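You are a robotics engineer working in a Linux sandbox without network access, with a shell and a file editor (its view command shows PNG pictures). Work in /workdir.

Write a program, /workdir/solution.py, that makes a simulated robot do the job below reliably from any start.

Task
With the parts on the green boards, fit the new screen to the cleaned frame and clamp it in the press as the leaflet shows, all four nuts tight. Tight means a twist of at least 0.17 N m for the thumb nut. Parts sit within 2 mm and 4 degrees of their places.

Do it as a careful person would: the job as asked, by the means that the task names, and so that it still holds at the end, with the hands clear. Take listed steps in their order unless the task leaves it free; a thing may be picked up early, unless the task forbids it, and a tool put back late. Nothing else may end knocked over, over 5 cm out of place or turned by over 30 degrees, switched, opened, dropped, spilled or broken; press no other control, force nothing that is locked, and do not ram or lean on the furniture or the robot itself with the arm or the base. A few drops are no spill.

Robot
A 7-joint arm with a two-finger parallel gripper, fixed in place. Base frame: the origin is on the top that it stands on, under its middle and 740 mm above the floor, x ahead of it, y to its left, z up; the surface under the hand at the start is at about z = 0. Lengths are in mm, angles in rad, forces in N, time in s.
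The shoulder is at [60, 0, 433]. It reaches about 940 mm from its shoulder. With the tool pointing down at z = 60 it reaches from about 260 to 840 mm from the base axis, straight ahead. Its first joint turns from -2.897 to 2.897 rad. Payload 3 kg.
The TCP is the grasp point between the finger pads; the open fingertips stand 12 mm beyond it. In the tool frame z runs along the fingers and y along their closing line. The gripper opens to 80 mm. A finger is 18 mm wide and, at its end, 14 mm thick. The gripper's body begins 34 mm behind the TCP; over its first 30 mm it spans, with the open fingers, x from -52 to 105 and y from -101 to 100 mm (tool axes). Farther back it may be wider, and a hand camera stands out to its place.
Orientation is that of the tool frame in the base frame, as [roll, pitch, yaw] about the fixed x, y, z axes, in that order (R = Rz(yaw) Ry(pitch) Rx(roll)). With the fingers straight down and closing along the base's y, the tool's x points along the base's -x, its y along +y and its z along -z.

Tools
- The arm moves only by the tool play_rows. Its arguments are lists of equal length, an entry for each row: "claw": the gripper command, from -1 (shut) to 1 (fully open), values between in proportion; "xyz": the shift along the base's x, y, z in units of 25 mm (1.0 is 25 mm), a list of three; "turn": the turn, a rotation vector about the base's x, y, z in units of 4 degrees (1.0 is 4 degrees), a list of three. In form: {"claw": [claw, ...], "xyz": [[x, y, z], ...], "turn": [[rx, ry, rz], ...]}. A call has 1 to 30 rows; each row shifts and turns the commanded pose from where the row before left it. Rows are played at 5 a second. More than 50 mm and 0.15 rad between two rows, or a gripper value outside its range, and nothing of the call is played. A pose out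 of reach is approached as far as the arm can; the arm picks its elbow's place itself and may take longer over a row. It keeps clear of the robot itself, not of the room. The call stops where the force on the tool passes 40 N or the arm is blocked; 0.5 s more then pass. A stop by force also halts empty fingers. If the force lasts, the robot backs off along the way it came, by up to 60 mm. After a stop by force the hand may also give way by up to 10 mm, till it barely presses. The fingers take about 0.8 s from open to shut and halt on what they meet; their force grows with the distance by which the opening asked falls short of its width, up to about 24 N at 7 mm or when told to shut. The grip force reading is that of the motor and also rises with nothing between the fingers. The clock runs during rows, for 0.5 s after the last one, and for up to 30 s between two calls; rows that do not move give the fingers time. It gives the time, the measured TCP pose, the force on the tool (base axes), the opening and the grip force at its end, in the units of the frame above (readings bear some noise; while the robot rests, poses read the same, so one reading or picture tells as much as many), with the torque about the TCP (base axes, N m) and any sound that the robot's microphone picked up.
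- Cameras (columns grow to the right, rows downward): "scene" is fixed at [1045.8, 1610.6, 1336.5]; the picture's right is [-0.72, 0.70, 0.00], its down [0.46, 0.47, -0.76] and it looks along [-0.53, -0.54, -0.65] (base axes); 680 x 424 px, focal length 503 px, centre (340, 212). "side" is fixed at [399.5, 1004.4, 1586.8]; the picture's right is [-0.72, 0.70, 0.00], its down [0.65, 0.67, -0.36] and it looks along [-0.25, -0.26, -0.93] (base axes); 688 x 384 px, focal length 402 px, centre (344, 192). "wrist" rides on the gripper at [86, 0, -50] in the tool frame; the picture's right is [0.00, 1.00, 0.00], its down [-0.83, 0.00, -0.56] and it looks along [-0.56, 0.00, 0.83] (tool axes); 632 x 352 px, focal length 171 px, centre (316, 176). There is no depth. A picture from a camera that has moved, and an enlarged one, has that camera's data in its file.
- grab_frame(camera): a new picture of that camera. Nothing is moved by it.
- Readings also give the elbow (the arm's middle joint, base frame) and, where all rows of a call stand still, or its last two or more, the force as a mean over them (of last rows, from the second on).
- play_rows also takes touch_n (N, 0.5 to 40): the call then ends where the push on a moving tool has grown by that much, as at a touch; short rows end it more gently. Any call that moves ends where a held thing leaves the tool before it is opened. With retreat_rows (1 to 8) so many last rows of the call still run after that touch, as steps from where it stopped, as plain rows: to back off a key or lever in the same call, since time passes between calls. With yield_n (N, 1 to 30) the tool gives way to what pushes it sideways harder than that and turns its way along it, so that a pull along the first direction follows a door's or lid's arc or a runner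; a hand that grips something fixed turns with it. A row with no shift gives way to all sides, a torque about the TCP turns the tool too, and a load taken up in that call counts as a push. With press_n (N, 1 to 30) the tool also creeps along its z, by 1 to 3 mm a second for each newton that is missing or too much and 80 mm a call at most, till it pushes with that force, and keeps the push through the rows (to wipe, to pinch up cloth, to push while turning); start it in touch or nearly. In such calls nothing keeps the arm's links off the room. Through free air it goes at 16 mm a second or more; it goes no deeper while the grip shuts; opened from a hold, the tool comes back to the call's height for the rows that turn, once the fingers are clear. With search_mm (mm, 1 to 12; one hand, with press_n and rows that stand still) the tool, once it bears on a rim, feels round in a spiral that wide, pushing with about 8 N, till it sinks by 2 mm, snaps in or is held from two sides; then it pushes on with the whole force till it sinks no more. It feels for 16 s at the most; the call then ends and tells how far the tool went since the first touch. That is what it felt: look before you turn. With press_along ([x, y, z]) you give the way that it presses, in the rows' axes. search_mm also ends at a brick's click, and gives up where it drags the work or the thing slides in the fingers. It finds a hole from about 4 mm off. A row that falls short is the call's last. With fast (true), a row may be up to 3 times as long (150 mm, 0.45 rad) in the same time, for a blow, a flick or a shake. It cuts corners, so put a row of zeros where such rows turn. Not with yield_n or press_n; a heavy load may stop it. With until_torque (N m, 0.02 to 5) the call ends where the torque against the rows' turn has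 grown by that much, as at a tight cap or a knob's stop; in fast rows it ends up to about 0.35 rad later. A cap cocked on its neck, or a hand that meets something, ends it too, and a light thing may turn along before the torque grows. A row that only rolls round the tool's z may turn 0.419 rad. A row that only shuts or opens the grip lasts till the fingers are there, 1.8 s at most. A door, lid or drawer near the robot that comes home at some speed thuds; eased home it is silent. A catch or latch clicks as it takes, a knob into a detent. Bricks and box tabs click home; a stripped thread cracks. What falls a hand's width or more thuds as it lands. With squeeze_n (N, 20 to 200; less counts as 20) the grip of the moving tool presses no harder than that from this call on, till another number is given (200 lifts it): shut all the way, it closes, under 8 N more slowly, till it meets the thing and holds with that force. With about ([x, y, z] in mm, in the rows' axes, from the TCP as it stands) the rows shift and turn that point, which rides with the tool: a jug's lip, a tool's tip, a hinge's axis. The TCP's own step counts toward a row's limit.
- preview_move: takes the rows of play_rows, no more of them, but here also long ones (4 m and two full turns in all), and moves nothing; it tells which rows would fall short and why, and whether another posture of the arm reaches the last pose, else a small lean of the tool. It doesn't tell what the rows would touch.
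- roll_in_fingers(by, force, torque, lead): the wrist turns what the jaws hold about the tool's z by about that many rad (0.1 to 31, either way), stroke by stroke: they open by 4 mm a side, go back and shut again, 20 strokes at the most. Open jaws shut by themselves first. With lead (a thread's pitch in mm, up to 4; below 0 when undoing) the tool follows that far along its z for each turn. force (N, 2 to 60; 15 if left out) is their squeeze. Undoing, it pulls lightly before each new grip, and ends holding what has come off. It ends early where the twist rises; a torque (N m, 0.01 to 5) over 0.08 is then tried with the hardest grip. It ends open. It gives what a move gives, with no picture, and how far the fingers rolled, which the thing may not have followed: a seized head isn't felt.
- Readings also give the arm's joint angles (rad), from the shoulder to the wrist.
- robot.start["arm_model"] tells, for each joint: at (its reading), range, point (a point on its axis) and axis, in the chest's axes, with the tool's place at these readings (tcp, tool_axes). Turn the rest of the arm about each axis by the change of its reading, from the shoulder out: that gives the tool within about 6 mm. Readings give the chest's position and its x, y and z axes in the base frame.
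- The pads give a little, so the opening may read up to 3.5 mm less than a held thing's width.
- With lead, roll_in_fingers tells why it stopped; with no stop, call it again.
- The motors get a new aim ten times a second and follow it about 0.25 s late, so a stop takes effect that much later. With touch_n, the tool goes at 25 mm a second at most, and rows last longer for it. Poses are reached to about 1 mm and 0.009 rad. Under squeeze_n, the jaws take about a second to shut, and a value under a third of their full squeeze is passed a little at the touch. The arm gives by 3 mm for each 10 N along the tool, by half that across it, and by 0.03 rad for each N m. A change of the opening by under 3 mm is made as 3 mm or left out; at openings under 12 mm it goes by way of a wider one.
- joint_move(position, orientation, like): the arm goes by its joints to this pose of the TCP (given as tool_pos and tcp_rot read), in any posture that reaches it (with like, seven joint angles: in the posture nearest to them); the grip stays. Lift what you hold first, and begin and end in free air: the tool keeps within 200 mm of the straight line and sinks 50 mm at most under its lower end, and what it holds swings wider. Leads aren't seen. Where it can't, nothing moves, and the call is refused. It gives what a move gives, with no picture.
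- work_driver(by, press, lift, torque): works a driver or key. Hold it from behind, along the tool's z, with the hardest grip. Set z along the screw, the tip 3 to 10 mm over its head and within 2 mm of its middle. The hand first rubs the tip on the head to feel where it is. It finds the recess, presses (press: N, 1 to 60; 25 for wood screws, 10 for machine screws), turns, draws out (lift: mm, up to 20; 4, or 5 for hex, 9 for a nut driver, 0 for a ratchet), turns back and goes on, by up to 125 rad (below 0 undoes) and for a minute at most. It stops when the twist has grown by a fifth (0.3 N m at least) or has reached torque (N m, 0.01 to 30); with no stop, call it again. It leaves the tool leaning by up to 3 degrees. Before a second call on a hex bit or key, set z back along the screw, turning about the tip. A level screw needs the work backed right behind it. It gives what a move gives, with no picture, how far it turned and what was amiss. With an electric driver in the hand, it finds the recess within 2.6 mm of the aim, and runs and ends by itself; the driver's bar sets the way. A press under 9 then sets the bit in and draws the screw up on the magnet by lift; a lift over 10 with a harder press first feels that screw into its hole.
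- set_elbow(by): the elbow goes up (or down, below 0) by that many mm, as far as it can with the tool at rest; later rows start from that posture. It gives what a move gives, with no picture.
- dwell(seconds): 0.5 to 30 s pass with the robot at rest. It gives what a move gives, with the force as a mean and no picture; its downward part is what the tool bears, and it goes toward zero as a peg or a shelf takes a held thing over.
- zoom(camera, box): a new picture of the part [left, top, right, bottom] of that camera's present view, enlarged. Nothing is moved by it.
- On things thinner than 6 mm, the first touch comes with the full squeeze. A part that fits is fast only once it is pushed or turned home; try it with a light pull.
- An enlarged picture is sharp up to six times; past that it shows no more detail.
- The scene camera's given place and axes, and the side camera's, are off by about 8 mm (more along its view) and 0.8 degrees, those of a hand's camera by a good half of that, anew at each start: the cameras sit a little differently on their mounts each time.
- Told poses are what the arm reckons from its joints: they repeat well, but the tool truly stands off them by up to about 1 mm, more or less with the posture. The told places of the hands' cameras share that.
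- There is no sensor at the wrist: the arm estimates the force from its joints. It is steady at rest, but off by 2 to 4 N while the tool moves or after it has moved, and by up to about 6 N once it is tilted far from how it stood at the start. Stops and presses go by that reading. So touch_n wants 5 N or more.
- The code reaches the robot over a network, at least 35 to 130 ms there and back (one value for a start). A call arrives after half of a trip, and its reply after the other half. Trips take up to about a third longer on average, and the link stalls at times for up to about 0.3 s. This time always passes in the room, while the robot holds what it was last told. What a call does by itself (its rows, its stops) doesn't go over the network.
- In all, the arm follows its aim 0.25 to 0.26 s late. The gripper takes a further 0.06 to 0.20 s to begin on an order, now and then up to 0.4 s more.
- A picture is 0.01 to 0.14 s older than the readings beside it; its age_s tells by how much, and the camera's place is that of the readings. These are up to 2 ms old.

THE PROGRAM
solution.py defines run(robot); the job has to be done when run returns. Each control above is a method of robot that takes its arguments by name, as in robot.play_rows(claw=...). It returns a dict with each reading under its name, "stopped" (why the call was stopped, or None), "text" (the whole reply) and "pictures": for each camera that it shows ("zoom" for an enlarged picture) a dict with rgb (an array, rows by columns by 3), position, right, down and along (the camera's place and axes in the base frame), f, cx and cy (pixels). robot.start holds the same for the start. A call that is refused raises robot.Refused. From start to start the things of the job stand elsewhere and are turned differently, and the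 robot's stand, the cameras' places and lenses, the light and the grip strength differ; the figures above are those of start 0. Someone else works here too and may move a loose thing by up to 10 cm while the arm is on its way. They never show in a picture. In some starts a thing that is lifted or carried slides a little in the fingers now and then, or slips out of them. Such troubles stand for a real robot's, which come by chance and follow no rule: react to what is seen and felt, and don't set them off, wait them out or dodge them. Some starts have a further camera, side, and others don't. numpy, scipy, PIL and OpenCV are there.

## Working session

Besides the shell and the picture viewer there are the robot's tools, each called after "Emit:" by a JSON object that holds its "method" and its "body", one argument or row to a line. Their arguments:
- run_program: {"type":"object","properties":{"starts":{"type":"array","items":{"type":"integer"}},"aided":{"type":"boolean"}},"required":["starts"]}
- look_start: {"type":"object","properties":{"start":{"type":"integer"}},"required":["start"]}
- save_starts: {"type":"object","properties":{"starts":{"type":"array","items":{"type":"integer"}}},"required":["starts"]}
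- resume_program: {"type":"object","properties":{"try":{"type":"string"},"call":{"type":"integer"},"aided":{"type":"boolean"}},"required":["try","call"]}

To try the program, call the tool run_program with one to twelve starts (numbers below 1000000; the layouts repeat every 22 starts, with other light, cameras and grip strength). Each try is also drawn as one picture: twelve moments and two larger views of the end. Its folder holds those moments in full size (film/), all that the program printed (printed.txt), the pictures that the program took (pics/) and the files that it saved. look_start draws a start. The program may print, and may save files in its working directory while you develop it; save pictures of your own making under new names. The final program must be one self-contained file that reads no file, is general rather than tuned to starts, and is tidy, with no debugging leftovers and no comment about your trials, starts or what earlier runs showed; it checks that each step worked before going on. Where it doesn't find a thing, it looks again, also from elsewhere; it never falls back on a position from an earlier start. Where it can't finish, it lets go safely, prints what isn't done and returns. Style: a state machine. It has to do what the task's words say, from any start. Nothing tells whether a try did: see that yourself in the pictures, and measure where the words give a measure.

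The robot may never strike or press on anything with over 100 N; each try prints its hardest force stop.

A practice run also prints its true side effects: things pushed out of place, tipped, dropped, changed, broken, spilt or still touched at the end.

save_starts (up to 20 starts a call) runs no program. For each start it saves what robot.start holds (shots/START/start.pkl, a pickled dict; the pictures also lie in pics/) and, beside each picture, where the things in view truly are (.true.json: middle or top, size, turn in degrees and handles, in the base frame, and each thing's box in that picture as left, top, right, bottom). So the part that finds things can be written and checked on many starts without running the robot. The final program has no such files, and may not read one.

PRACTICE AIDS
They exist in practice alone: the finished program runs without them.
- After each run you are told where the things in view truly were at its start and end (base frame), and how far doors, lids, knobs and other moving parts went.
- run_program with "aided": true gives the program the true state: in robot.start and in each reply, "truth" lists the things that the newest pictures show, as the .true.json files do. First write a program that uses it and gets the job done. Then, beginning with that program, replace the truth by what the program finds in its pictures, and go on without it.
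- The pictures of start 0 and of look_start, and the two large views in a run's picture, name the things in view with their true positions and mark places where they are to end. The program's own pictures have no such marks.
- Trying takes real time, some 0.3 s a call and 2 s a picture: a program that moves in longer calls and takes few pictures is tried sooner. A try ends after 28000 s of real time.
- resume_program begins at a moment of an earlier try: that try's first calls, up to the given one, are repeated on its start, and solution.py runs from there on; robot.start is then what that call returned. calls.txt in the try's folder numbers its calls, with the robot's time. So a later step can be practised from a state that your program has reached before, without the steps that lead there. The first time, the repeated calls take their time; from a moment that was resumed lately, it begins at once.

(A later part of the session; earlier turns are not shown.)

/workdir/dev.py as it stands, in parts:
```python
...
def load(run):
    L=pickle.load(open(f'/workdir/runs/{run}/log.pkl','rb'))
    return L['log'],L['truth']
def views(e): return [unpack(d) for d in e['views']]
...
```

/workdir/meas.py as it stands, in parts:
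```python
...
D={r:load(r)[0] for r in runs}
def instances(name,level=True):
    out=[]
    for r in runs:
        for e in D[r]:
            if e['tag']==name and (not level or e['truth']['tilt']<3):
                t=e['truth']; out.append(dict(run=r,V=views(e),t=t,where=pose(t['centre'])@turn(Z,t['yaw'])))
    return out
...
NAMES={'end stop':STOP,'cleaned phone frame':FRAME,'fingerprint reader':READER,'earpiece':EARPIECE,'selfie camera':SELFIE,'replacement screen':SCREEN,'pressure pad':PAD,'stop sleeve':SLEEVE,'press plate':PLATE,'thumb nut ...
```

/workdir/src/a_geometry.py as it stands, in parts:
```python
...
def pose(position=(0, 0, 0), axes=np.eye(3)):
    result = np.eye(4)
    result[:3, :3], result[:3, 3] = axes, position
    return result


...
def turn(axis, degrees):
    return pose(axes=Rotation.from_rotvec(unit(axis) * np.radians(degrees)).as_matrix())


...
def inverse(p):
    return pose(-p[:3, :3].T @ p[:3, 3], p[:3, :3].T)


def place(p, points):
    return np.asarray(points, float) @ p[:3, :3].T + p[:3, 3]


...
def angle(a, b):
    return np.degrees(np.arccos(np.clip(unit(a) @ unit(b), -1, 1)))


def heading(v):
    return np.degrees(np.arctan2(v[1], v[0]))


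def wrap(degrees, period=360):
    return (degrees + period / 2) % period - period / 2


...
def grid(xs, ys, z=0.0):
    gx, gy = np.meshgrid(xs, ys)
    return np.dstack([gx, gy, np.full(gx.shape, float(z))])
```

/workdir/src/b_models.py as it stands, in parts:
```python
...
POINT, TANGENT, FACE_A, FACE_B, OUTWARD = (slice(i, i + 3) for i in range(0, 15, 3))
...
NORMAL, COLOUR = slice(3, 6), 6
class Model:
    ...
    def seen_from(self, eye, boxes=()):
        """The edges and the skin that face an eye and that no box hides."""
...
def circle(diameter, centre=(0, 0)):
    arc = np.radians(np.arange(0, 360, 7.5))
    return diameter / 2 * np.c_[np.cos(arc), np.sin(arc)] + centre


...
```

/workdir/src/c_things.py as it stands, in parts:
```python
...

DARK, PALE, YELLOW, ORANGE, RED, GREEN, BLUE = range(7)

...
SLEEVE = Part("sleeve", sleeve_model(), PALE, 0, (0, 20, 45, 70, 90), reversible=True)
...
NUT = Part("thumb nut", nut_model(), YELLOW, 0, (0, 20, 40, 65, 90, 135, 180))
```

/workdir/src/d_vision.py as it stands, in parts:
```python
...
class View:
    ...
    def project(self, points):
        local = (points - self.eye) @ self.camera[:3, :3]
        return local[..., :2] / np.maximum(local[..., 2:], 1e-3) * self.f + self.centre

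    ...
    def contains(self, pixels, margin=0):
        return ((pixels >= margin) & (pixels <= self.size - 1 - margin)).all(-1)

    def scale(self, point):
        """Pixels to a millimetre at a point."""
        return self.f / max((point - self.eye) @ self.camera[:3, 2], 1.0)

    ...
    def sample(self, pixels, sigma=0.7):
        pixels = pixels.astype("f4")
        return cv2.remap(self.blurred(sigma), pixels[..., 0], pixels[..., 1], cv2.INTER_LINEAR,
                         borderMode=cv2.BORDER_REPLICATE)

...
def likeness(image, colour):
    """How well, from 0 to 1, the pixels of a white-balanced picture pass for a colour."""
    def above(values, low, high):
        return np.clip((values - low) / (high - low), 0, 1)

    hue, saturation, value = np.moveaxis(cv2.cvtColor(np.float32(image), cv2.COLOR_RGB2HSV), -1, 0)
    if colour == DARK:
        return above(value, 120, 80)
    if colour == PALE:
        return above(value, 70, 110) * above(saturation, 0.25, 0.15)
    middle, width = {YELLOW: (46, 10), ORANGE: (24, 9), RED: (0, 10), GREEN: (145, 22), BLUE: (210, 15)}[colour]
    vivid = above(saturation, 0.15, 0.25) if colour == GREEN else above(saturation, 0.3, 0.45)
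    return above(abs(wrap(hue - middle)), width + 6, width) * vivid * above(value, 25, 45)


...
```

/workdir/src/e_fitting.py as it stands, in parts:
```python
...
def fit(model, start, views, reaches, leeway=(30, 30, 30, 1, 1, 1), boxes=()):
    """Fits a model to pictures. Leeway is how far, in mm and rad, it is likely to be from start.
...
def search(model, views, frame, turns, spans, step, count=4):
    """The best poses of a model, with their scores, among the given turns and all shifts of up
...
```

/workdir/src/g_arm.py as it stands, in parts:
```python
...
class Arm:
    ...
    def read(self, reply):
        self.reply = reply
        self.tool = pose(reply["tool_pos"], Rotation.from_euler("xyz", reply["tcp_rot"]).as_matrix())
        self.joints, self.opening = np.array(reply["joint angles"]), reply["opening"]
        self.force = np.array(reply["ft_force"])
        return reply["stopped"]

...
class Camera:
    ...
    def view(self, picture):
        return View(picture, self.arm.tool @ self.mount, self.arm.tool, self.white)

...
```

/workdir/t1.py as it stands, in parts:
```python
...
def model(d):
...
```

View /workdir/v/a.png

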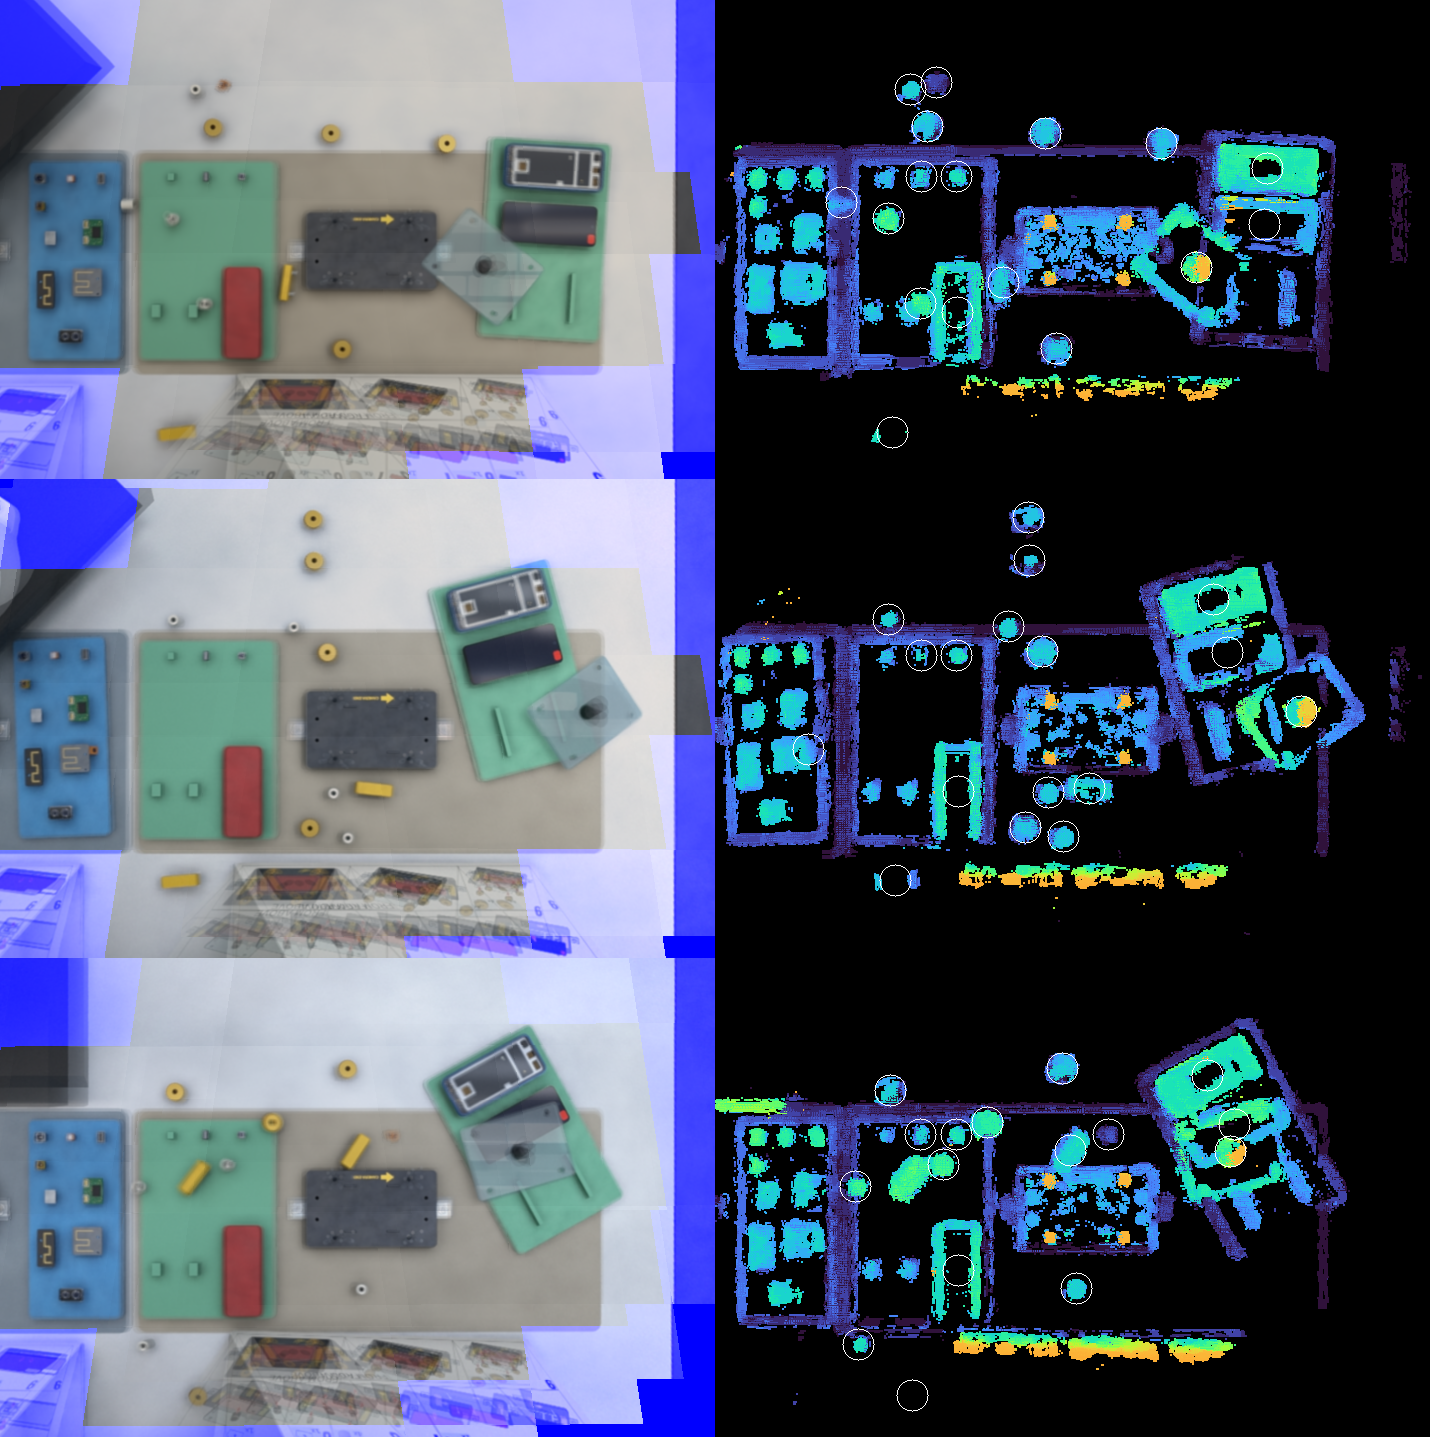

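```bash
cd /workdir && cat > t21.py <<'EOF'
exec(open('meas.py').read())
CELL=2.0
def spots(part,views,cloud,band,n):
    eyes=np.array([v.eye for v in views]); low=eyes.min(0)-250; high=eyes.max(0)+250
    cells=grid(np.arange(low[0],high[0],CELL),np.arange(low[1],high[1],CELL),10)
    total=np.zeros(cells.shape[:2],'f4')
    if band is None:
        seen=0.5
        for v in views:
            px=v.project(cells); inside=v.contains(px)
            total+=likeness(v.sample(px),part.colour)*inside; seen=seen+inside
        total/=seen
    else:
        pts=cloud[(cloud[:,2]>band[0])&(cloud[:,2]<band[1])]
        ij=np.round((pts[:,:2]-low[:2])/CELL).astype(int); ij=ij[((ij>=0)&(ij<total.shape[::-1])).all(1)]
        total[ij[:,1],ij[:,0]]=1
    s=min(part.half[:2].min(),25)/CELL
    if band and part is PLATE: s=6
    total=cv2.GaussianBlur(total,(0,0),0.7*s)
    if part.radius<20: total-=0.7*cv2.GaussianBlur(total,(0,0),2*s)
    out=[]
    for _ in range(n):
        _,top,_,at=cv2.minMaxLoc(total)
        if top<0.08: break
        out.append(cells[at[1],at[0]]); cv2.circle(total,at,int(1.2*part.radius/CELL) if part is not PLATE else 12,0,-1)
    return out
def rate(part,views,spot,z):
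    vs=[v for v in views if v.contains(v.project(spot),5)]
    vs=sorted(vs,key=lambda v:np.linalg.norm(v.eye-spot))[:3]
    if not vs: return 0,pose(spot)
    step=np.clip(part.radius/12,1,4); span=np.clip(part.radius*.5,6,40)
    turns=part.turns([0],np.clip(np.degrees(1.5*step/part.radius),5,20))+(part.turns([90],30) if part in(SLEEVE,NUT) else [])
    if part is STOP: turns+=[t@turn(Y,90) for t in part.turns([0],10)]
    return search(part.model,vs,pose((*spot[:2],z[0])),turns,(span,span,z[1]),step,1)[0]
B={'cleaned phone frame':(16,25),'earpiece':(13,21),'selfie camera':(13,21),'stop sleeve':(9,32),'press plate':(36,56)}
ZZ={'end stop':(13,6),'cleaned phone frame':(17,3),'fingerprint reader':(9,7),'earpiece':(15,2),'selfie camera':(15,2),'replacement screen':(15,3),'pressure pad':(16,2),'stop sleeve':(13,7),'press plate':(27,6),'thumb nut':(13,7)}
for name,part in NAMES.items():
  if len(sys.argv)>1 and not any(a in name for a in sys.argv[1:]): continue
  print(name)
  for r in runs:
    e=D[r][0]; V=views(e)[:-4]; R=np.vstack(pickle.load(open(f'/tmp/rel_{r}.pkl','rb'))); t=time.time()
    S=spots(part,V,R,B.get(name),10 if part.radius>20 else 80)
    h=sorted([(*rate(part,V,s,ZZ[name]),k) for k,s in enumerate(S)],key=lambda x:-x[0]); c=np.array([x[1][:3,3] for x in h])
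    res=[]; used=set()
    for x in load(r)[1]:
        if x['name']==name:
            d=np.linalg.norm((c-x['centre'])[:,:2],axis=1); k=np.argmax(d<10) if d.min()<10 else d.argmin(); res.append(f'#{k}/{h[k][2]} d{d[k]:.0f} s{h[k][0]:.2f}'); used|=set(np.nonzero(d<15)[0])
    P=e['press']
    print('  ',r[4:],len(h),f'{time.time()-t:.1f}s',' | '.join(res),' other',[(round(float(x[0]),2),*place(inverse(P),x[1][:3,3])[:2].astype(int).tolist()) for k,x in enumerate(h) if k not in used][:2])
EOF
(python3 t21.py "end stop" frame reader earpiece selfie > o1.txt 2>&1 &) ; python3 t21.py screen pad sleeve plate nut > o2.txt 2>&1; sleep 20; cat o1.txt o2.txt
```

```text
end stop
   start4 10 1.2s #1/0 d1 s1.20 | #0/3 d0 s1.30  other [(0.62, 7, 48), (0.61, -11, -123)]
   start6 10 1.1s #0/5 d1 s1.27 | #1/0 d1 s1.27  other [(0.64, 8, 47), (0.54, -99, 114)]
   start7 10 1.1s #2/1 d5 s0.89 | #0/3 d1 s1.19  other [(0.68, 6, 47), (0.5, 70, -207)]
   start9 10 1.1s #0/2 d1 s1.29 | #1/0 d2 s1.22  other [(0.58, 5, 47), (0.54, -100, -203)]
   start11 10 1.1s #0/1 d1 s1.25 | #1/3 d2 s1.24  other [(0.64, 6, 48), (0.52, 34, -204)]
   start13 10 1.0s #1/2 d1 s1.23 | #0/0 d1 s1.25  other [(0.56, -153, 120), (0.51, 8, 47)]
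   start18 10 1.1s #1/2 d1 s1.24 | #0/3 d0 s1.26  other [(0.75, -321, 27), (0.71, -293, 92)]
   start19 10 1.0s #1/2 d1 s1.23 | #0/4 d1 s1.30  other [(0.67, 7, 48), (0.61, -97, 31)]
   start0 10 1.1s #0/1 d2 s1.23 | #1/5 d4 s0.94  other [(0.71, 5, 47), (0.64, 3, 47)]
cleaned phone frame
   start4 10 1.2s #0/0 d4 s0.73  other [(0.48, -70, -203), (0.43, -20, -114)]
   start6 10 1.1s #0/1 d1 s0.69  other [(0.48, 248, 90), (0.42, -44, -111)]
   start7 10 1.1s #0/1 d3 s0.75  other [(0.41, 90, 29), (0.37, -548, 15)]
   start9 10 1.1s #0/1 d3 s0.68  other [(0.44, -545, -27), (0.43, 235, 96)]
   start11 10 1.1s #0/1 d1 s0.68  other [(0.43, -612, -2), (0.37, -104, -124)]
   start13 10 1.1s #0/0 d2 s0.64  other [(0.44, -40, 110), (0.41, 121, -5)]
   start18 10 1.1s #0/1 d3 s0.73  other [(0.44, -612, 0), (0.42, 227, 38)]
   start19 10 1.1s #0/1 d1 s0.75  other [(0.45, 267, 20), (0.4, -614, 6)]
   start0 10 1.1s #0/0 d3 s0.74  other [(0.49, -613, 4), (0.46, -43, 112)]
fingerprint reader
   start4 7 0.6s #0/0 d1 s0.87  other [(0.3, 50, -197)]
   start6 9 0.7s #0/7 d1 s0.96  other [(0.62, 201, 169), (0.35, 167, -208)]
   start7 9 0.7s #0/0 d1 s0.98  other [(0.66, 209, 118), (0.31, 162, -194)]
   start9 15 1.0s #0/0 d2 s1.02  other [(0.64, 190, 176), (0.48, -162, -201)]
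   start11 4 0.4s #0/2 d1 s0.77  other [(0.27, 21, -213)]
   start13 4 0.4s #0/0 d1 s0.81  other []
   start18 6 0.5s #0/0 d1 s0.79  other [(0.66, 157, 93), (0.3, 59, -185)]
   start19 13 0.8s #0/11 d1 s0.93  other [(0.77, -462, 60), (0.7, 230, 103)]
   start0 14 0.9s #0/0 d1 s0.91  other [(0.64, 199, 136), (0.47, -62, -199)]
earpiece
   start4 80 1.6s #42/11 d0 s0.34  other [(0.58, 342, -48), (0.57, -464, -35)]
   start6 80 1.6s #45/27 d47 s0.34  other [(0.62, -551, 21), (0.6, -555, 23)]
   start7 80 1.6s #6/32 d1 s0.48  other [(0.66, -551, -2), (0.65, -549, 22)]
   start9 80 1.6s #35/13 d2 s0.36  other [(0.64, -466, 97), (0.64, -466, 97)]
   start11 80 1.6s #32/40 d1 s0.37  other [(0.59, -634, -31), (0.56, 296, 28)]
   start13 80 1.6s #10/28 d1 s0.45  other [(0.58, -556, 14), (0.53, 199, 74)]
   start18 80 1.6s #50/10 d47 s0.26  other [(0.63, 306, 30), (0.62, -551, -24)]
   start19 80 1.7s #23/20 d1 s0.42  other [(0.64, 271, -33), (0.62, -552, -24)]
   start0 80 1.6s #29/4 d0 s0.34  other [(0.64, -551, -23), (0.64, -551, 24)]
selfie camera
   start4 80 0.9s #11/24 d2 s0.78  other [(1.0, -108, 88), (0.97, -225, 146)]
   start6 80 0.9s #9/6 d1 s0.85  other [(1.05, -119, 113), (1.03, -118, -122)]
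   start7 80 0.9s #5/5 d0 s0.85  other [(1.0, -246, 224), (1.0, -246, 224)]
   start9 80 0.9s #10/31 d0 s0.80  other [(0.96, -165, 222), (0.96, -165, 222)]
   start11 80 0.9s #12/5 d1 s0.79  other [(0.99, -53, -89), (0.99, -54, -88)]
   start13 80 0.9s #13/43 d1 s0.76  other [(1.01, -324, 29), (1.01, -324, 29)]
   start18 80 0.9s #13/22 d1 s0.78  other [(1.04, -97, -73), (1.03, -97, -73)]
   start19 80 0.9s #4/19 d1 s0.81  other [(0.99, 120, 158), (0.99, 120, 158)]
   start0 80 0.9s #13/9 d0 s0.78  other [(0.96, -93, -105), (0.96, -46, -65)]
replacement screen
   start4 10 1.1s #0/2 d6 s0.79  other [(0.69, -434, 112), (0.67, -447, 100)]
   start6 10 0.9s #5/5 d205 s0.60  other [(0.74, -25, -29), (0.72, -531, 163)]
   start7 10 0.9s #8/5 d207 s0.58  other [(0.68, -25, -29), (0.65, 32, -8)]
   start9 10 0.9s #7/7 d222 s0.61  other [(0.77, -491, 113), (0.71, -440, 158)]
   start11 10 0.9s #0/3 d4 s0.97  other [(0.62, -478, 185), (0.62, -508, 150)]
   start13 10 0.8s #4/7 d90 s0.55  other [(0.73, -536, 308), (0.61, -466, 172)]
   start18 10 0.9s #9/5 d4 s0.48  other [(0.71, -546, 110), (0.65, -488, 163)]
   start19 10 0.9s #6/5 d185 s0.61  other [(0.71, -26, -30), (0.69, 64, -4)]
   start0 10 0.8s #8/1 d217 s0.60  other [(0.71, -19, -33), (0.71, -389, 346)]
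pressure pad
   start4 7 0.6s #0/0 d3 s1.28  other [(0.78, -181, -55), (0.68, -184, -117)]
   start6 7 0.7s #0/0 d1 s1.33  other [(0.71, -180, -121), (0.7, -178, -53)]
   start7 7 0.6s #0/0 d2 s1.32  other [(0.78, -180, -55), (0.67, -174, -117)]
   start9 6 0.6s #0/0 d2 s1.31  other [(0.9, -181, -111), (0.64, -111, -218)]
   start11 7 0.6s #0/0 d2 s1.33  other [(0.7, -176, -118), (0.64, -100, -216)]
   start13 7 0.5s #0/0 d2 s1.33  other [(0.67, -180, -45), (0.65, -179, -129)]
   start18 6 0.5s #0/0 d2 s1.32  other [(0.79, -190, -95), (0.62, -94, -200)]
   start19 6 0.5s #0/0 d3 s1.31  other [(0.77, -177, -57), (0.75, -177, -116)]
   start0 7 0.6s #0/0 d1 s1.34  other [(0.82, -177, -114), (0.73, -177, -55)]
stop sleeve
   start4 80 3.5s #2/1 d0 s1.16 | #1/2 d1 s1.19 | #0/11 d0 s1.24 | #3/0 d2 s1.04  other [(0.84, 355, 114), (0.67, 14, -181)]
   start6 80 3.5s #2/0 d1 s1.06 | #3/9 d2 s0.78 | #0/8 d1 s1.19 | #1/2 d1 s1.14  other [(0.63, -581, 11), (0.62, -462, 55)]
   start7 80 3.4s #1/77 d1 s1.13 | #0/4 d1 s1.23 | #3/13 d1 s0.86 | #2/0 d1 s1.09  other [(0.83, 313, 128), (0.79, 86, -23)]
   start9 80 3.6s #4/11 d1 s0.87 | #1/1 d1 s1.02 | #0/24 d2 s1.08 | #2/0 d1 s0.98  other [(0.9, 293, 196), (0.75, -449, 14)]
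   start11 80 3.7s #0/6 d1 s1.17 | #3/0 d1 s1.00 | #1/7 d1 s1.16 | #2/4 d1 s1.05  other [(0.93, 227, 213), (0.76, 195, 205)]
   start13 80 3.4s #0/1 d1 s1.23 | #3/2 d1 s1.12 | #2/0 d1 s1.12 | #1/15 d1 s1.14  other [(0.83, 211, 229), (0.79, -448, 14)]
   start18 80 3.5s #2/5 d2 s1.12 | #3/0 d1 s1.06 | #1/6 d1 s1.21 | #0/2 d1 s1.21  other [(0.72, -447, 16), (0.71, -407, -35)]
   start19 80 3.5s #3/0 d1 s1.08 | #1/12 d1 s1.17 | #2/13 d1 s1.16 | #0/20 d1 s1.21  other [(0.76, -461, 100), (0.72, 332, 118)]
   start0 80 3.4s #1/3 d2 s1.20 | #2/4 d1 s1.16 | #0/12 d1 s1.21 | #3/5 d1 s1.15  other [(0.77, -462, 99), (0.77, -461, 60)]
press plate
   start4 10 1.0s #9/5 d215 s0.17  other [(0.63, 29, 5), (0.62, -28, -4)]
   start6 10 1.0s #0/0 d2 s0.87  other [(0.85, -30, -2), (0.77, 33, 2)]
   start7 10 1.0s #0/0 d1 s0.82  other [(0.74, -28, -6), (0.73, 25, -9)]
   start9 10 1.0s #2/0 d2 s0.72  other [(0.78, 31, -2), (0.77, -27, -5)]
   start11 10 1.0s #0/0 d3 s0.77  other [(0.67, -28, -6), (0.66, 30, 5)]
   start13 10 1.0s #0/1 d2 s0.72  other [(0.62, 23, 0), (0.58, -28, -1)]
   start18 10 1.0s #0/0 d1 s0.69  other [(0.65, 28, -9), (0.64, 26, 9)]
   start19 10 1.0s #0/0 d4 s0.83  other [(0.76, 35, 0), (0.76, 28, -6)]
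   start0 10 1.0s #0/0 d3 s0.85  other [(0.73, -29, -6), (0.72, 30, 4)]
thumb nut
   start4 52 2.7s #2/5 d2 s1.18 | #3/6 d2 s1.05 | #0/1 d1 s1.29 | #1/3 d2 s1.21  other [(0.89, -270, -122), (0.88, -268, -123)]
   start6 62 3.2s #0/2 d1 s1.34 | #1/1 d1 s1.33 | #2/5 d1 s1.31 | #3/3 d1 s1.23  other [(0.84, -36, -123), (0.82, -53, -106)]
   start7 53 2.8s #3/4 d0 s1.09 | #0/0 d1 s1.27 | #2/5 d0 s1.09 | #1/2 d1 s1.20  other [(0.86, -261, -253), (0.86, -282, -256)]
   start9 63 3.2s #1/1 d1 s1.30 | #3/6 d1 s1.12 | #2/4 d2 s1.20 | #0/7 d1 s1.37  other [(0.89, -16, -132), (0.88, -282, -4)]
   start11 55 2.9s #3/8 d1 s1.10 | #0/5 d1 s1.31 | #2/2 d2 s1.21 | #1/0 d1 s1.30  other [(0.87, -10, -84), (0.87, -256, -212)]
   start13 53 2.7s #7/9 d1 s0.79 | #0/1 d1 s1.34 | #2/5 d1 s1.07 | #1/6 d2 s1.13  other [(0.85, -30, 71), (0.82, -26, 71)]
   start18 62 3.2s #3/2 d2 s1.28 | #0/0 d1 s1.32 | #1/5 d1 s1.31 | #2/1 d2 s1.28 | #43/26 d10 s0.40 | #43/26 d23 s0.40 | #43/26 d62 s0.40  other [(0.93, -273, 108), (0.92, -274, 106)]
   start19 62 3.1s #2/5 d1 s1.24 | #3/4 d3 s1.23 | #0/1 d1 s1.34 | #1/0 d0 s1.29  other [(0.91, -174, 41), (0.91, -178, 63)]
   start0 56 2.9s #1/1 d0 s1.31 | #0/2 d0 s1.31 | #2/3 d1 s1.26 | #10/5 d2 s0.68  other [(0.84, -48, 108), (0.83, -32, 125)]
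```

```bash
cd /workdir && cat > t22.py <<'EOF'
exec(open('meas.py').read())
def stats(c,tag):
    c=np.vstack(c).astype('f4'); h=cv2.cvtColor(c[None],cv2.COLOR_RGB2HSV)[0]; h[:,0]=wrap(h[:,0]-90)+90
    q=lambda a: np.percentile(a,(2,10,50,90,98)).round(2)
    print(f'{tag:26s} H',q(h[:,0]).round(),'S',q(h[:,1]),'V',q(h[:,2]).round(),'C',q(np.ptp(c,axis=1)).round())
for name,part in NAMES.items():
    I=instances(name); C={}; ring=[]
    for i in I:
        w=i['where']@turn(Z,180 if part in(FRAME,SCREEN) else 0)
        w,s=fit(part.model,w,i['V'],(2,1.5,1,.7),(3,3,3,.02,.02,.1))
        if s<.3: print('  skip',i['run'],round(s,2)); continue
        for v in i['V']:
            sk=part.model.at(w).seen_from(v.eye)[1]; px=v.project(sk[:,:3]); k=v.contains(px); sk=sk[k]; col=v.sample(px[k][None])[0]
            for c in np.unique(sk[:,6]):
                for top in (0,1):
                    m=(sk[:,6]==c)&((sk[:,5]>.5)==top)
                    if m.any(): C.setdefault((int(c),top),[]).append(col[m])
            if part in (EARPIECE,SELFIE): ring.append(v.sample(v.project(place(w,np.c_[circle(26),np.zeros(48)]))[None])[0])
    for k,c in C.items(): stats(c,f'{name} {k}')
    if ring: stats(ring,'ring')
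for r in ['014_start18']:
    L=pickle.load(open(f'runs/{r}/log.pkl','rb'))
    print([t for t in L['truth'] if t['name']=='thumb nut'])
EOF
python3 t22.py; ls runs/014_start18; cat runs/014_start18/printed.txt
```

```text
end stop (2, 0)            H [40. 42. 46. 60. 67.] S [0.4  0.52 0.65 0.74 0.8 ] V [ 61.  71.  92. 133. 142.] C [35. 42. 59. 85. 93.]
end stop (2, 1)            H [42. 43. 45. 46. 47.] S [0.53 0.59 0.7  0.76 0.77] V [125. 147. 174. 201. 220.] C [ 89. 101. 117. 140. 149.]
cleaned phone frame (0, 1) H [ 23. 208. 216. 223. 230.] S [0.02 0.06 0.14 0.19 0.27] V [ 38.  43.  61.  91. 142.] C [ 2.  4.  8. 13. 16.]
cleaned phone frame (1, 1) H [ 24. 111. 210. 219. 236.] S [0.01 0.01 0.04 0.12 0.15] V [114. 138. 179. 218. 246.] C [ 1.  2.  8. 21. 27.]
fingerprint reader (0, 1)  H [-75. 214. 226. 236. 260.] S [0.03 0.06 0.23 0.53 0.6 ] V [ 25.  32.  54.  88. 143.] C [ 2.  3. 13. 34. 41.]
fingerprint reader (3, 0)  H [20. 24. 27. 30. 31.] S [0.13 0.22 0.52 0.7  0.87] V [ 41.  46.  77. 104. 121.] C [12. 17. 35. 58. 68.]
fingerprint reader (3, 1)  H [25. 25. 27. 29. 30.] S [0.43 0.48 0.59 0.71 0.73] V [ 78. 103. 141. 166. 174.] C [ 49.  60.  81. 102. 109.]
earpiece (0, 0)            H [148. 152. 161. 175. 190.] S [0.19 0.31 0.45 0.54 0.61] V [20. 22. 29. 52. 82.] C [ 6.  8. 13. 23. 32.]
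earpiece (0, 1)            H [111. 158. 198. 214. 219.] S [0.02 0.07 0.17 0.29 0.34] V [27. 33. 54. 74. 96.] C [ 1.  4.  9. 16. 21.]
earpiece (1, 1)            H [ 23. 200. 210. 216. 220.] S [0.01 0.04 0.09 0.17 0.21] V [ 74.  92. 124. 156. 174.] C [ 1.  5. 11. 21. 25.]
ring                       H [144. 147. 151. 160. 162.] S [0.33 0.34 0.36 0.39 0.4 ] V [ 82.  96. 131. 153. 164.] C [31. 36. 47. 56. 59.]
selfie camera (0, 1)       H [189. 211. 223. 230. 244.] S [0.03 0.08 0.22 0.53 0.6 ] V [ 27.  34.  53.  83. 142.] C [ 2.  4. 12. 34. 44.]
selfie camera (1, 1)       H [ 12. 127. 205. 216. 218.] S [0.01 0.02 0.07 0.15 0.19] V [ 76.  97. 149. 180. 207.] C [ 2.  3. 10. 20. 26.]
selfie camera (1, 0)       H [149. 152. 162. 188. 201.] S [0.09 0.15 0.3  0.37 0.41] V [ 53.  60.  80. 109. 131.] C [ 8. 13. 22. 31. 40.]
ring                       H [145. 146. 151. 160. 162.] S [0.33 0.34 0.36 0.39 0.4 ] V [ 82.  99. 132. 157. 165.] C [31. 37. 47. 57. 60.]
replacement screen (0, 1)  H [ 22. 192. 222. 229. 235.] S [0.06 0.1  0.27 0.44 0.5 ] V [ 39.  44.  56. 111. 216.] C [ 5. 10. 16. 23. 27.]
replacement screen (4, 1)  H [-41.  -4.   1.   4.  24.] S [0.11 0.15 0.4  0.74 0.76] V [ 61. 113. 150. 205. 255.] C [ 11.  24.  52. 145. 152.]
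pressure pad (4, 1)        H [-4. -3. -0.  1.  2.] S [0.51 0.53 0.57 0.6  0.62] V [101. 113. 138. 165. 176.] C [ 57.  65.  78.  92. 102.]
pressure pad (4, 0)        H [-0.  2.  4.  6.  9.] S [0.48 0.51 0.55 0.62 0.65] V [43. 48. 57. 88. 97.] C [23. 26. 33. 51. 57.]
stop sleeve (1, 0)         H [ 39.  43.  64. 170. 204.] S [0.03 0.04 0.09 0.18 0.22] V [ 57.  69.  90. 126. 147.] C [ 3.  4.  8. 16. 20.]
stop sleeve (1, 1)         H [ 34.  38.  52. 168. 207.] S [0.01 0.01 0.06 0.1  0.13] V [120. 144. 175. 209. 223.] C [ 1.  2.  9. 19. 24.]
press plate (0, 0)         H [ 55. 156. 167. 189. 211.] S [0.07 0.21 0.34 0.43 0.5 ] V [17. 20. 29. 42. 66.] C [ 2.  6. 10. 14. 17.]
press plate (0, 1)         H [-63. 182. 215. 237. 259.] S [0.01 0.02 0.07 0.17 0.22] V [ 36.  45.  63.  89. 107.] C [ 1.  1.  4. 12. 15.]
  skip 014_start18 0.04
  skip 014_start18 0.03
  skip 014_start18 0.04
thumb nut (2, 1)           H [40. 40. 42. 45. 50.] S [0.43 0.55 0.62 0.67 0.69] V [ 89. 101. 178. 248. 280.] C [ 56.  65. 111. 144. 178.]
thumb nut (2, 0)           H [37. 39. 41. 45. 85.] S [0.33 0.45 0.58 0.68 0.71] V [ 55.  67.  92. 131. 153.] C [24. 37. 54. 73. 88.]
[{'name': 'thumb nut', 'centre': [426.0, 265.0, 8.0], 'size': [25.0, 25.0, 15.0], 'yaw': 148.0, 'tilt': 0, 'foot_top_z': [0.0, 15.0]}, {'name': 'thumb nut', 'centre': [644.0, 126.0, 8.0], 'size': [25.0, 25.0, 15.0], 'yaw': 134.0, 'tilt': 0, 'foot_top_z': [0.0, 15.0]}, {'name': 'thumb nut', 'centre': [425.0, 139.0, 13.0], 'size': [25.0, 25.0, 15.0], 'yaw': -60.0, 'tilt': 0, 'foot_top_z': [5.0, 20.0]}, {'name': 'thumb nut', 'centre': [318.0, 299.0, 8.0], 'size': [25.0, 25.0, 15.0], 'yaw': 137.0, 'tilt': 0, 'foot_top_z': [0.0, 15.0]}, {'name': 'thumb nut', 'centre': [410.0, 126.0, 13.0], 'size': [25.0, 25.0, 15.0], 'yaw': -60.0, 'tilt': 0,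 'foot_top_z': [5.0, 20.0]}, {'name': 'thumb nut', 'centre': [400.0, 118.0, 13.0], 'size': [25.0, 25.0, 15.0], 'yaw': -60.0, 'tilt': 0, 'foot_top_z': [5.0, 20.0]}, {'name': 'thumb nut', 'centre': [370.0, 93.0, 13.0], 'size': [25.0, 25.0, 15.0], 'yaw': -67.0, 'tilt': 0, 'foot_top_z': [5.0, 20.0]}]
calls.txt
film
film.png
log.pkl
pics
printed.txt
solution.py
[ 0.22  0.22  0.38 -0.28 -3.8   1.91] 12.347588552651784
```

```bash
cd /workdir && python3 - <<'EOF'
import re
s=open('src/d_vision.py').read()
s=s.replace('''    if colour == DARK:
        return above(value, 120, 80)
    if colour == PALE:
        return above(value, 70, 110) * above(saturation, 0.25, 0.15)
    middle, width = {YELLOW: (46, 10), ORANGE: (24, 9), RED: (0, 10), GREEN: (145, 22), BLUE: (210, 15)}[colour]
    vivid = above(saturation, 0.15, 0.25) if colour == GREEN else above(saturation, 0.3, 0.45)
    return above(abs(wrap(hue - middle)), width + 6, width) * vivid * above(value, 25, 45)
''','''    if colour in (DARK, NOT_DARK):
        dark = above(value, 120, 80) * above(saturation * value, 40, 25)
        return dark if colour == DARK else 1 - dark
    if colour == PALE:
        return above(value, 55, 95) * above(saturation, 0.28, 0.18)
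    middle, width = {YELLOW: (48, 11), ORANGE: (24, 7), RED: (0, 10), BLUE: (210, 15)}[colour]
    return above(abs(wrap(hue - middle)), width + 6, width) * above(saturation, 0.28, 0.42) * above(value, 25, 45)
''')
open('src/d_vision.py','w').write(s)
s=open('src/c_things.py').read()
s=s.replace("DARK, PALE, YELLOW, ORANGE, RED, GREEN, BLUE = range(7)","DARK, NOT_DARK, PALE, YELLOW, ORANGE, RED, BLUE = range(7)")
open('src/c_things.py','w').write(s)
EOF
cat > t23.py <<'EOF'
exec(open('meas.py').read())
def colour_share(model, view, boxes=()):
    skin=model.seen_from(view.eye,boxes)[1]; px=view.project(skin[:,POINT]); k=view.contains(px)
    if not k.any(): return 0.0
    col=view.sample(px[k][None]); c=skin[k,COLOUR]
    return np.mean([likeness(col,x)[0,c==x].mean() for x in np.unique(c)])
def judge(part,where,views):
    sc=[]
    for v in views:
        r=max(0.3,1.2/v.scale(where[:3,3]))
        w,s=fit(part.model,where,[v],(2*r,1.5*r,r),(.5,.5,.5,.01,.01,.01))
        sc.append((s,colour_share(part.model.at(w),v)))
    return np.mean(sc,0)
def recognise(part,views,near):
    step=np.clip(part.radius/12,0.6,3.5); span=8+0.2*part.radius; ang=np.clip(np.degrees(2*step/part.radius),5,15)
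    out=[]
    for tilts,a,k in ((part.tilts[:1],ang,1),(part.tilts[1:],max(2*ang,20 if part.radius<30 else 0),1.4)):
        t=time.time()
        G=search(part.model,views,pose(near),part.turns(tilts,a),(span,span,8),step*k,4)
        t1=time.time()
        for s0,g in G:
            w,_=fit(part.model,g,views,step*np.array([2.5,2,1.5,1.5,1,1])); w,_=fit(part.model,w,views,(min(step,1.5),.8,.6))
            out.append((*judge(part,w,views),w,s0,k))
    return out
rng=np.random.default_rng(0)
for name,part in NAMES.items():
  if len(sys.argv)>1 and not any(a in name for a in sys.argv[1:]): continue
  print(name); n=0
  for i in instances(name,False):
    t=i['t']; n+=1
    if t['tilt']<3 and n%4 and part in (SLEEVE,NUT): continue
    t0=time.time(); out=recognise(part,i['V'],t['centre']+rng.uniform(-3,3,3))
    key=lambda o:-o[0]*(.3+o[1])
    out.sort(key=key)
    def desc(o): return f'e{o[0]:.2f} c{o[1]:.2f} d{np.linalg.norm(o[2][:3,3]-t["centre"]):.1f} tilt{angle(o[2][:3,2],Z):.0f} yaw{wrap(heading(o[2][:3,0])-t["yaw"]-(180 if part.folds==1 else 0),360/(part.folds or 360)):.0f} k{o[4]}'
    b=out[0]; oth=[o for o in out if np.linalg.norm((o[2]-b[2])[:3,3])>2 or abs(abs(o[2][:3,2]@b[2][:3,2])-1)>.02 or (not part.reversible and o[2][:3,2]@b[2][:3,2]<0) or (part.folds and abs(wrap(heading(o[2][:3,0])-heading(b[2][:3,0]),360/part.folds))>10)]
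    print(f'  {i["run"][9:]:3s} T{t["tilt"]:<3d}{time.time()-t0:4.1f}s',desc(b),'||',desc(oth[0]) if oth else '')
EOF
(python3 t23.py "end stop" frame reader earpiece  > o1.txt 2>&1 &) ; python3 t23.py selfie screen pad sleeve plate nut > o2.txt 2>&1; sleep 5; cat o1.txt o2.txt
```

```text
selfie camera
  4   T0   1.6s e0.61 c0.73 d0.7 tilt0 yaw1 k1.4 || e0.57 c0.71 d0.7 tilt178 yaw1 k1.4
  6   T0   1.6s e0.56 c0.80 d0.4 tilt1 yaw0 k1 || e0.54 c0.74 d0.2 tilt178 yaw0 k1.4
  7   T0   1.3s e0.42 c0.82 d1.3 tilt4 yaw0 k1.4 || e0.39 c0.74 d2.1 tilt11 yaw-1 k1.4
  9   T0   1.4s e0.49 c0.71 d0.4 tilt5 yaw1 k1 || e0.45 c0.54 d0.6 tilt175 yaw1 k1.4
  11  T0   1.7s e0.56 c0.71 d1.0 tilt2 yaw-0 k1 || e0.53 c0.62 d0.9 tilt177 yaw0 k1.4
  13  T0   1.5s e0.47 c0.69 d0.6 tilt6 yaw-1 k1 || e0.35 c0.71 d1.2 tilt14 yaw2 k1.4
  18  T0   1.8s e0.59 c0.76 d0.6 tilt1 yaw0 k1.4 || e0.57 c0.72 d0.7 tilt177 yaw0 k1.4
  19  T0   1.4s e0.55 c0.79 d0.3 tilt3 yaw-0 k1 || e0.47 c0.72 d0.4 tilt176 yaw1 k1.4
  0   T0   1.4s e0.56 c0.71 d0.5 tilt4 yaw1 k1 || e0.41 c0.72 d1.1 tilt178 yaw1 k1.4
replacement screen
  4   T9   0.7s e0.64 c0.44 d0.7 tilt9 yaw180 k1 || e0.48 c0.48 d1.4 tilt9 yaw0 k1
  6   T1   0.6s e0.41 c0.32 d3.7 tilt4 yaw179 k1.4 || e0.31 c0.33 d29.5 tilt12 yaw3 k1.4
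  7   T0   0.7s e0.39 c0.90 d3.5 tilt5 yaw-0 k1 || e0.33 c0.94 d3.9 tilt4 yaw-0 k1.4
  9   T1   0.7s e0.65 c0.67 d1.0 tilt1 yaw1 k1 || e0.34 c0.33 d0.8 tilt2 yaw-179 k1
  11  T0   0.6s e0.55 c0.93 d1.6 tilt3 yaw-0 k1 || e0.46 c0.43 d1.6 tilt4 yaw180 k1.4
  13  T2   0.7s e0.35 c0.61 d2.8 tilt9 yaw0 k1.4 || e0.25 c0.67 d10.7 tilt7 yaw-7 k1.4
  18  T8   0.6s e0.67 c0.34 d1.5 tilt7 yaw-0 k1 || e0.40 c0.27 d4.8 tilt7 yaw-180 k1
  19  T1   0.6s e0.51 c0.53 d3.0 tilt2 yaw1 k1 || e0.37 c0.53 d7.2 tilt11 yaw2 k1.4
  0   T1   0.6s e0.71 c0.49 d0.9 tilt0 yaw0 k1.4 || e0.59 c0.43 d0.9 tilt0 yaw-180 k1
pressure pad
  4   T0   0.4s e0.71 c0.99 d0.5 tilt2 yaw0 k1.4 || e0.08 c0.85 d8.8 tilt9 yaw17 k1.4
  6   T0   0.4s e0.72 c1.00 d0.5 tilt2 yaw0 k1.4 || e0.08 c0.83 d6.7 tilt7 yaw19 k1.4
  7   T0   0.4s e0.65 c1.00 d1.1 tilt2 yaw0 k1.4 || e0.09 c0.84 d10.1 tilt3 yaw18 k1
  9   T0   0.4s e0.67 c0.99 d0.4 tilt2 yaw0 k1.4 || e0.09 c0.83 d9.8 tilt1 yaw17 k1
  11  T0   0.5s e0.76 c1.00 d0.5 tilt0 yaw-0 k1.4 || e0.10 c0.82 d4.4 tilt4 yaw18 k1
  13  T0   0.5s e0.74 c0.99 d0.5 tilt0 yaw0 k1.4 || e0.11 c0.79 d7.0 tilt9 yaw22 k1.4
  18  T0   0.5s e0.78 c1.00 d0.5 tilt0 yaw0 k1.4 || e0.08 c0.82 d5.0 tilt9 yaw20 k1.4
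  19  T0   0.5s e0.68 c0.99 d0.5 tilt2 yaw0 k1 || e0.11 c0.84 d8.1 tilt1 yaw17 k1
  0   T0   0.5s e0.54 c0.99 d0.9 tilt1 yaw0 k1 || e0.08 c0.82 d8.2 tilt1 yaw19 k1
stop sleeve
  4   T0   0.4s e0.56 c0.94 d0.2 tilt1 yaw0 k1 || e0.26 c0.98 d2.0 tilt12 yaw0 k1.4
  6   T90  0.4s e0.45 c0.86 d0.7 tilt89 yaw-0 k1.4 || e0.09 c0.94 d14.5 tilt5 yaw-0 k1
  6   T0   0.4s e0.68 c0.76 d0.5 tilt0 yaw0 k1 || e0.37 c0.74 d2.2 tilt14 yaw0 k1.4
  7   T90  0.4s e0.46 c0.85 d0.5 tilt90 yaw0 k1.4 || e0.20 c0.84 d2.1 tilt74 yaw-0 k1.4
  7   T0   0.4s e0.49 c0.94 d0.8 tilt1 yaw-0 k1 || e0.30 c0.94 d1.7 tilt14 yaw-0 k1.4
  9   T90  0.5s e0.49 c0.90 d0.9 tilt90 yaw0 k1.4 || e0.16 c0.88 d2.3 tilt76 yaw-0 k1.4
  9   T0   0.4s e0.57 c1.00 d1.4 tilt0 yaw0 k1 || 
  11  T0   0.4s e0.39 c0.98 d1.3 tilt1 yaw-0 k1 || e0.27 c0.99 d3.2 tilt15 yaw-0 k1.4
  13  T0   0.5s e0.65 c0.71 d0.5 tilt0 yaw0 k1 || e0.38 c0.67 d2.0 tilt12 yaw-0 k1.4
  18  T0   0.4s e0.65 c0.86 d1.1 tilt1 yaw0 k1 || e0.37 c0.86 d2.8 tilt15 yaw0 k1.4
  19  T0   0.4s e0.69 c0.76 d1.1 tilt0 yaw-0 k1 || e0.36 c0.69 d2.7 tilt13 yaw-0 k1.4
  0   T0   0.4s e0.66 c0.88 d0.4 tilt1 yaw0 k1 || e0.29 c0.90 d1.6 tilt13 yaw0 k1.4
press plate
  4   T9   0.9s e0.64 c0.86 d0.2 tilt9 yaw0 k1.4 || e0.33 c0.79 d4.2 tilt9 yaw1 k1.4
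  6   T1   0.9s e0.64 c0.98 d1.0 tilt1 yaw1 k1 || e0.29 c0.93 d3.9 tilt5 yaw1 k1.4
  7   T2   0.9s e0.62 c0.97 d1.6 tilt1 yaw-0 k1 || e0.22 c0.97 d1.6 tilt1 yaw23 k1
  9   T1   0.8s e0.60 c0.96 d0.4 tilt1 yaw-0 k1 || e0.19 c0.95 d0.6 tilt0 yaw31 k1
  11  T6   0.9s e0.51 c0.95 d1.5 tilt7 yaw-0 k1.4 || e0.30 c0.85 d4.6 tilt4 yaw-0 k1
  13  T2   0.9s e0.49 c0.83 d1.1 tilt2 yaw0 k1.4 || e0.12 c0.86 d0.7 tilt3 yaw69 k1
  18  T8   0.9s e0.58 c0.97 d1.3 tilt8 yaw0 k1.4 || e0.15 c0.96 d1.0 tilt4 yaw28 k1
  19  T1   0.9s e0.54 c1.00 d0.8 tilt1 yaw-0 k1 || e0.20 c1.00 d0.8 tilt3 yaw71 k1
  0   T1   0.9s e0.54 c0.98 d1.3 tilt1 yaw0 k1 || e0.20 c0.93 d2.8 tilt11 yaw0 k1.4
thumb nut
  4   T43  0.4s e0.41 c0.75 d1.2 tilt43 yaw-0 k1.4 || e0.17 c0.67 d0.7 tilt27 yaw0 k1.4
  4   T0   0.4s e0.45 c0.98 d0.4 tilt0 yaw0 k1.4 || 
  6   T0   0.4s e0.44 c0.99 d0.6 tilt1 yaw-0 k1.4 || 
  7   T0   0.4s e0.43 c0.99 d0.7 tilt1 yaw0 k1.4 || 
  11  T0   0.4s e0.45 c0.98 d0.8 tilt1 yaw-0 k1.4 || 
  13  T0   0.4s e0.39 c0.96 d2.8 tilt1 yaw-0 k1 || e0.19 c0.90 d1.7 tilt46 yaw0 k1.4
  18  T0   0.4s e0.42 c1.00 d0.7 tilt1 yaw-0 k1.4 || 
  18  T0   0.5s e0.07 c0.00 d17.5 tilt63 yaw-0 k1.4 || e0.04 c0.00 d16.5 tilt138 yaw-0 k1.4
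  19  T0   0.5s e0.40 c0.99 d0.2 tilt0 yaw0 k1.4 || 
  0   T0   0.4s e0.42 c1.00 d0.6 tilt1 yaw0 k1.4 || 
  0   T90  0.5s e0.35 c0.99 d1.2 tilt90 yaw-0 k1.4 || e0.14 c0.77 d1.7 tilt44 yaw0 k1.4
```

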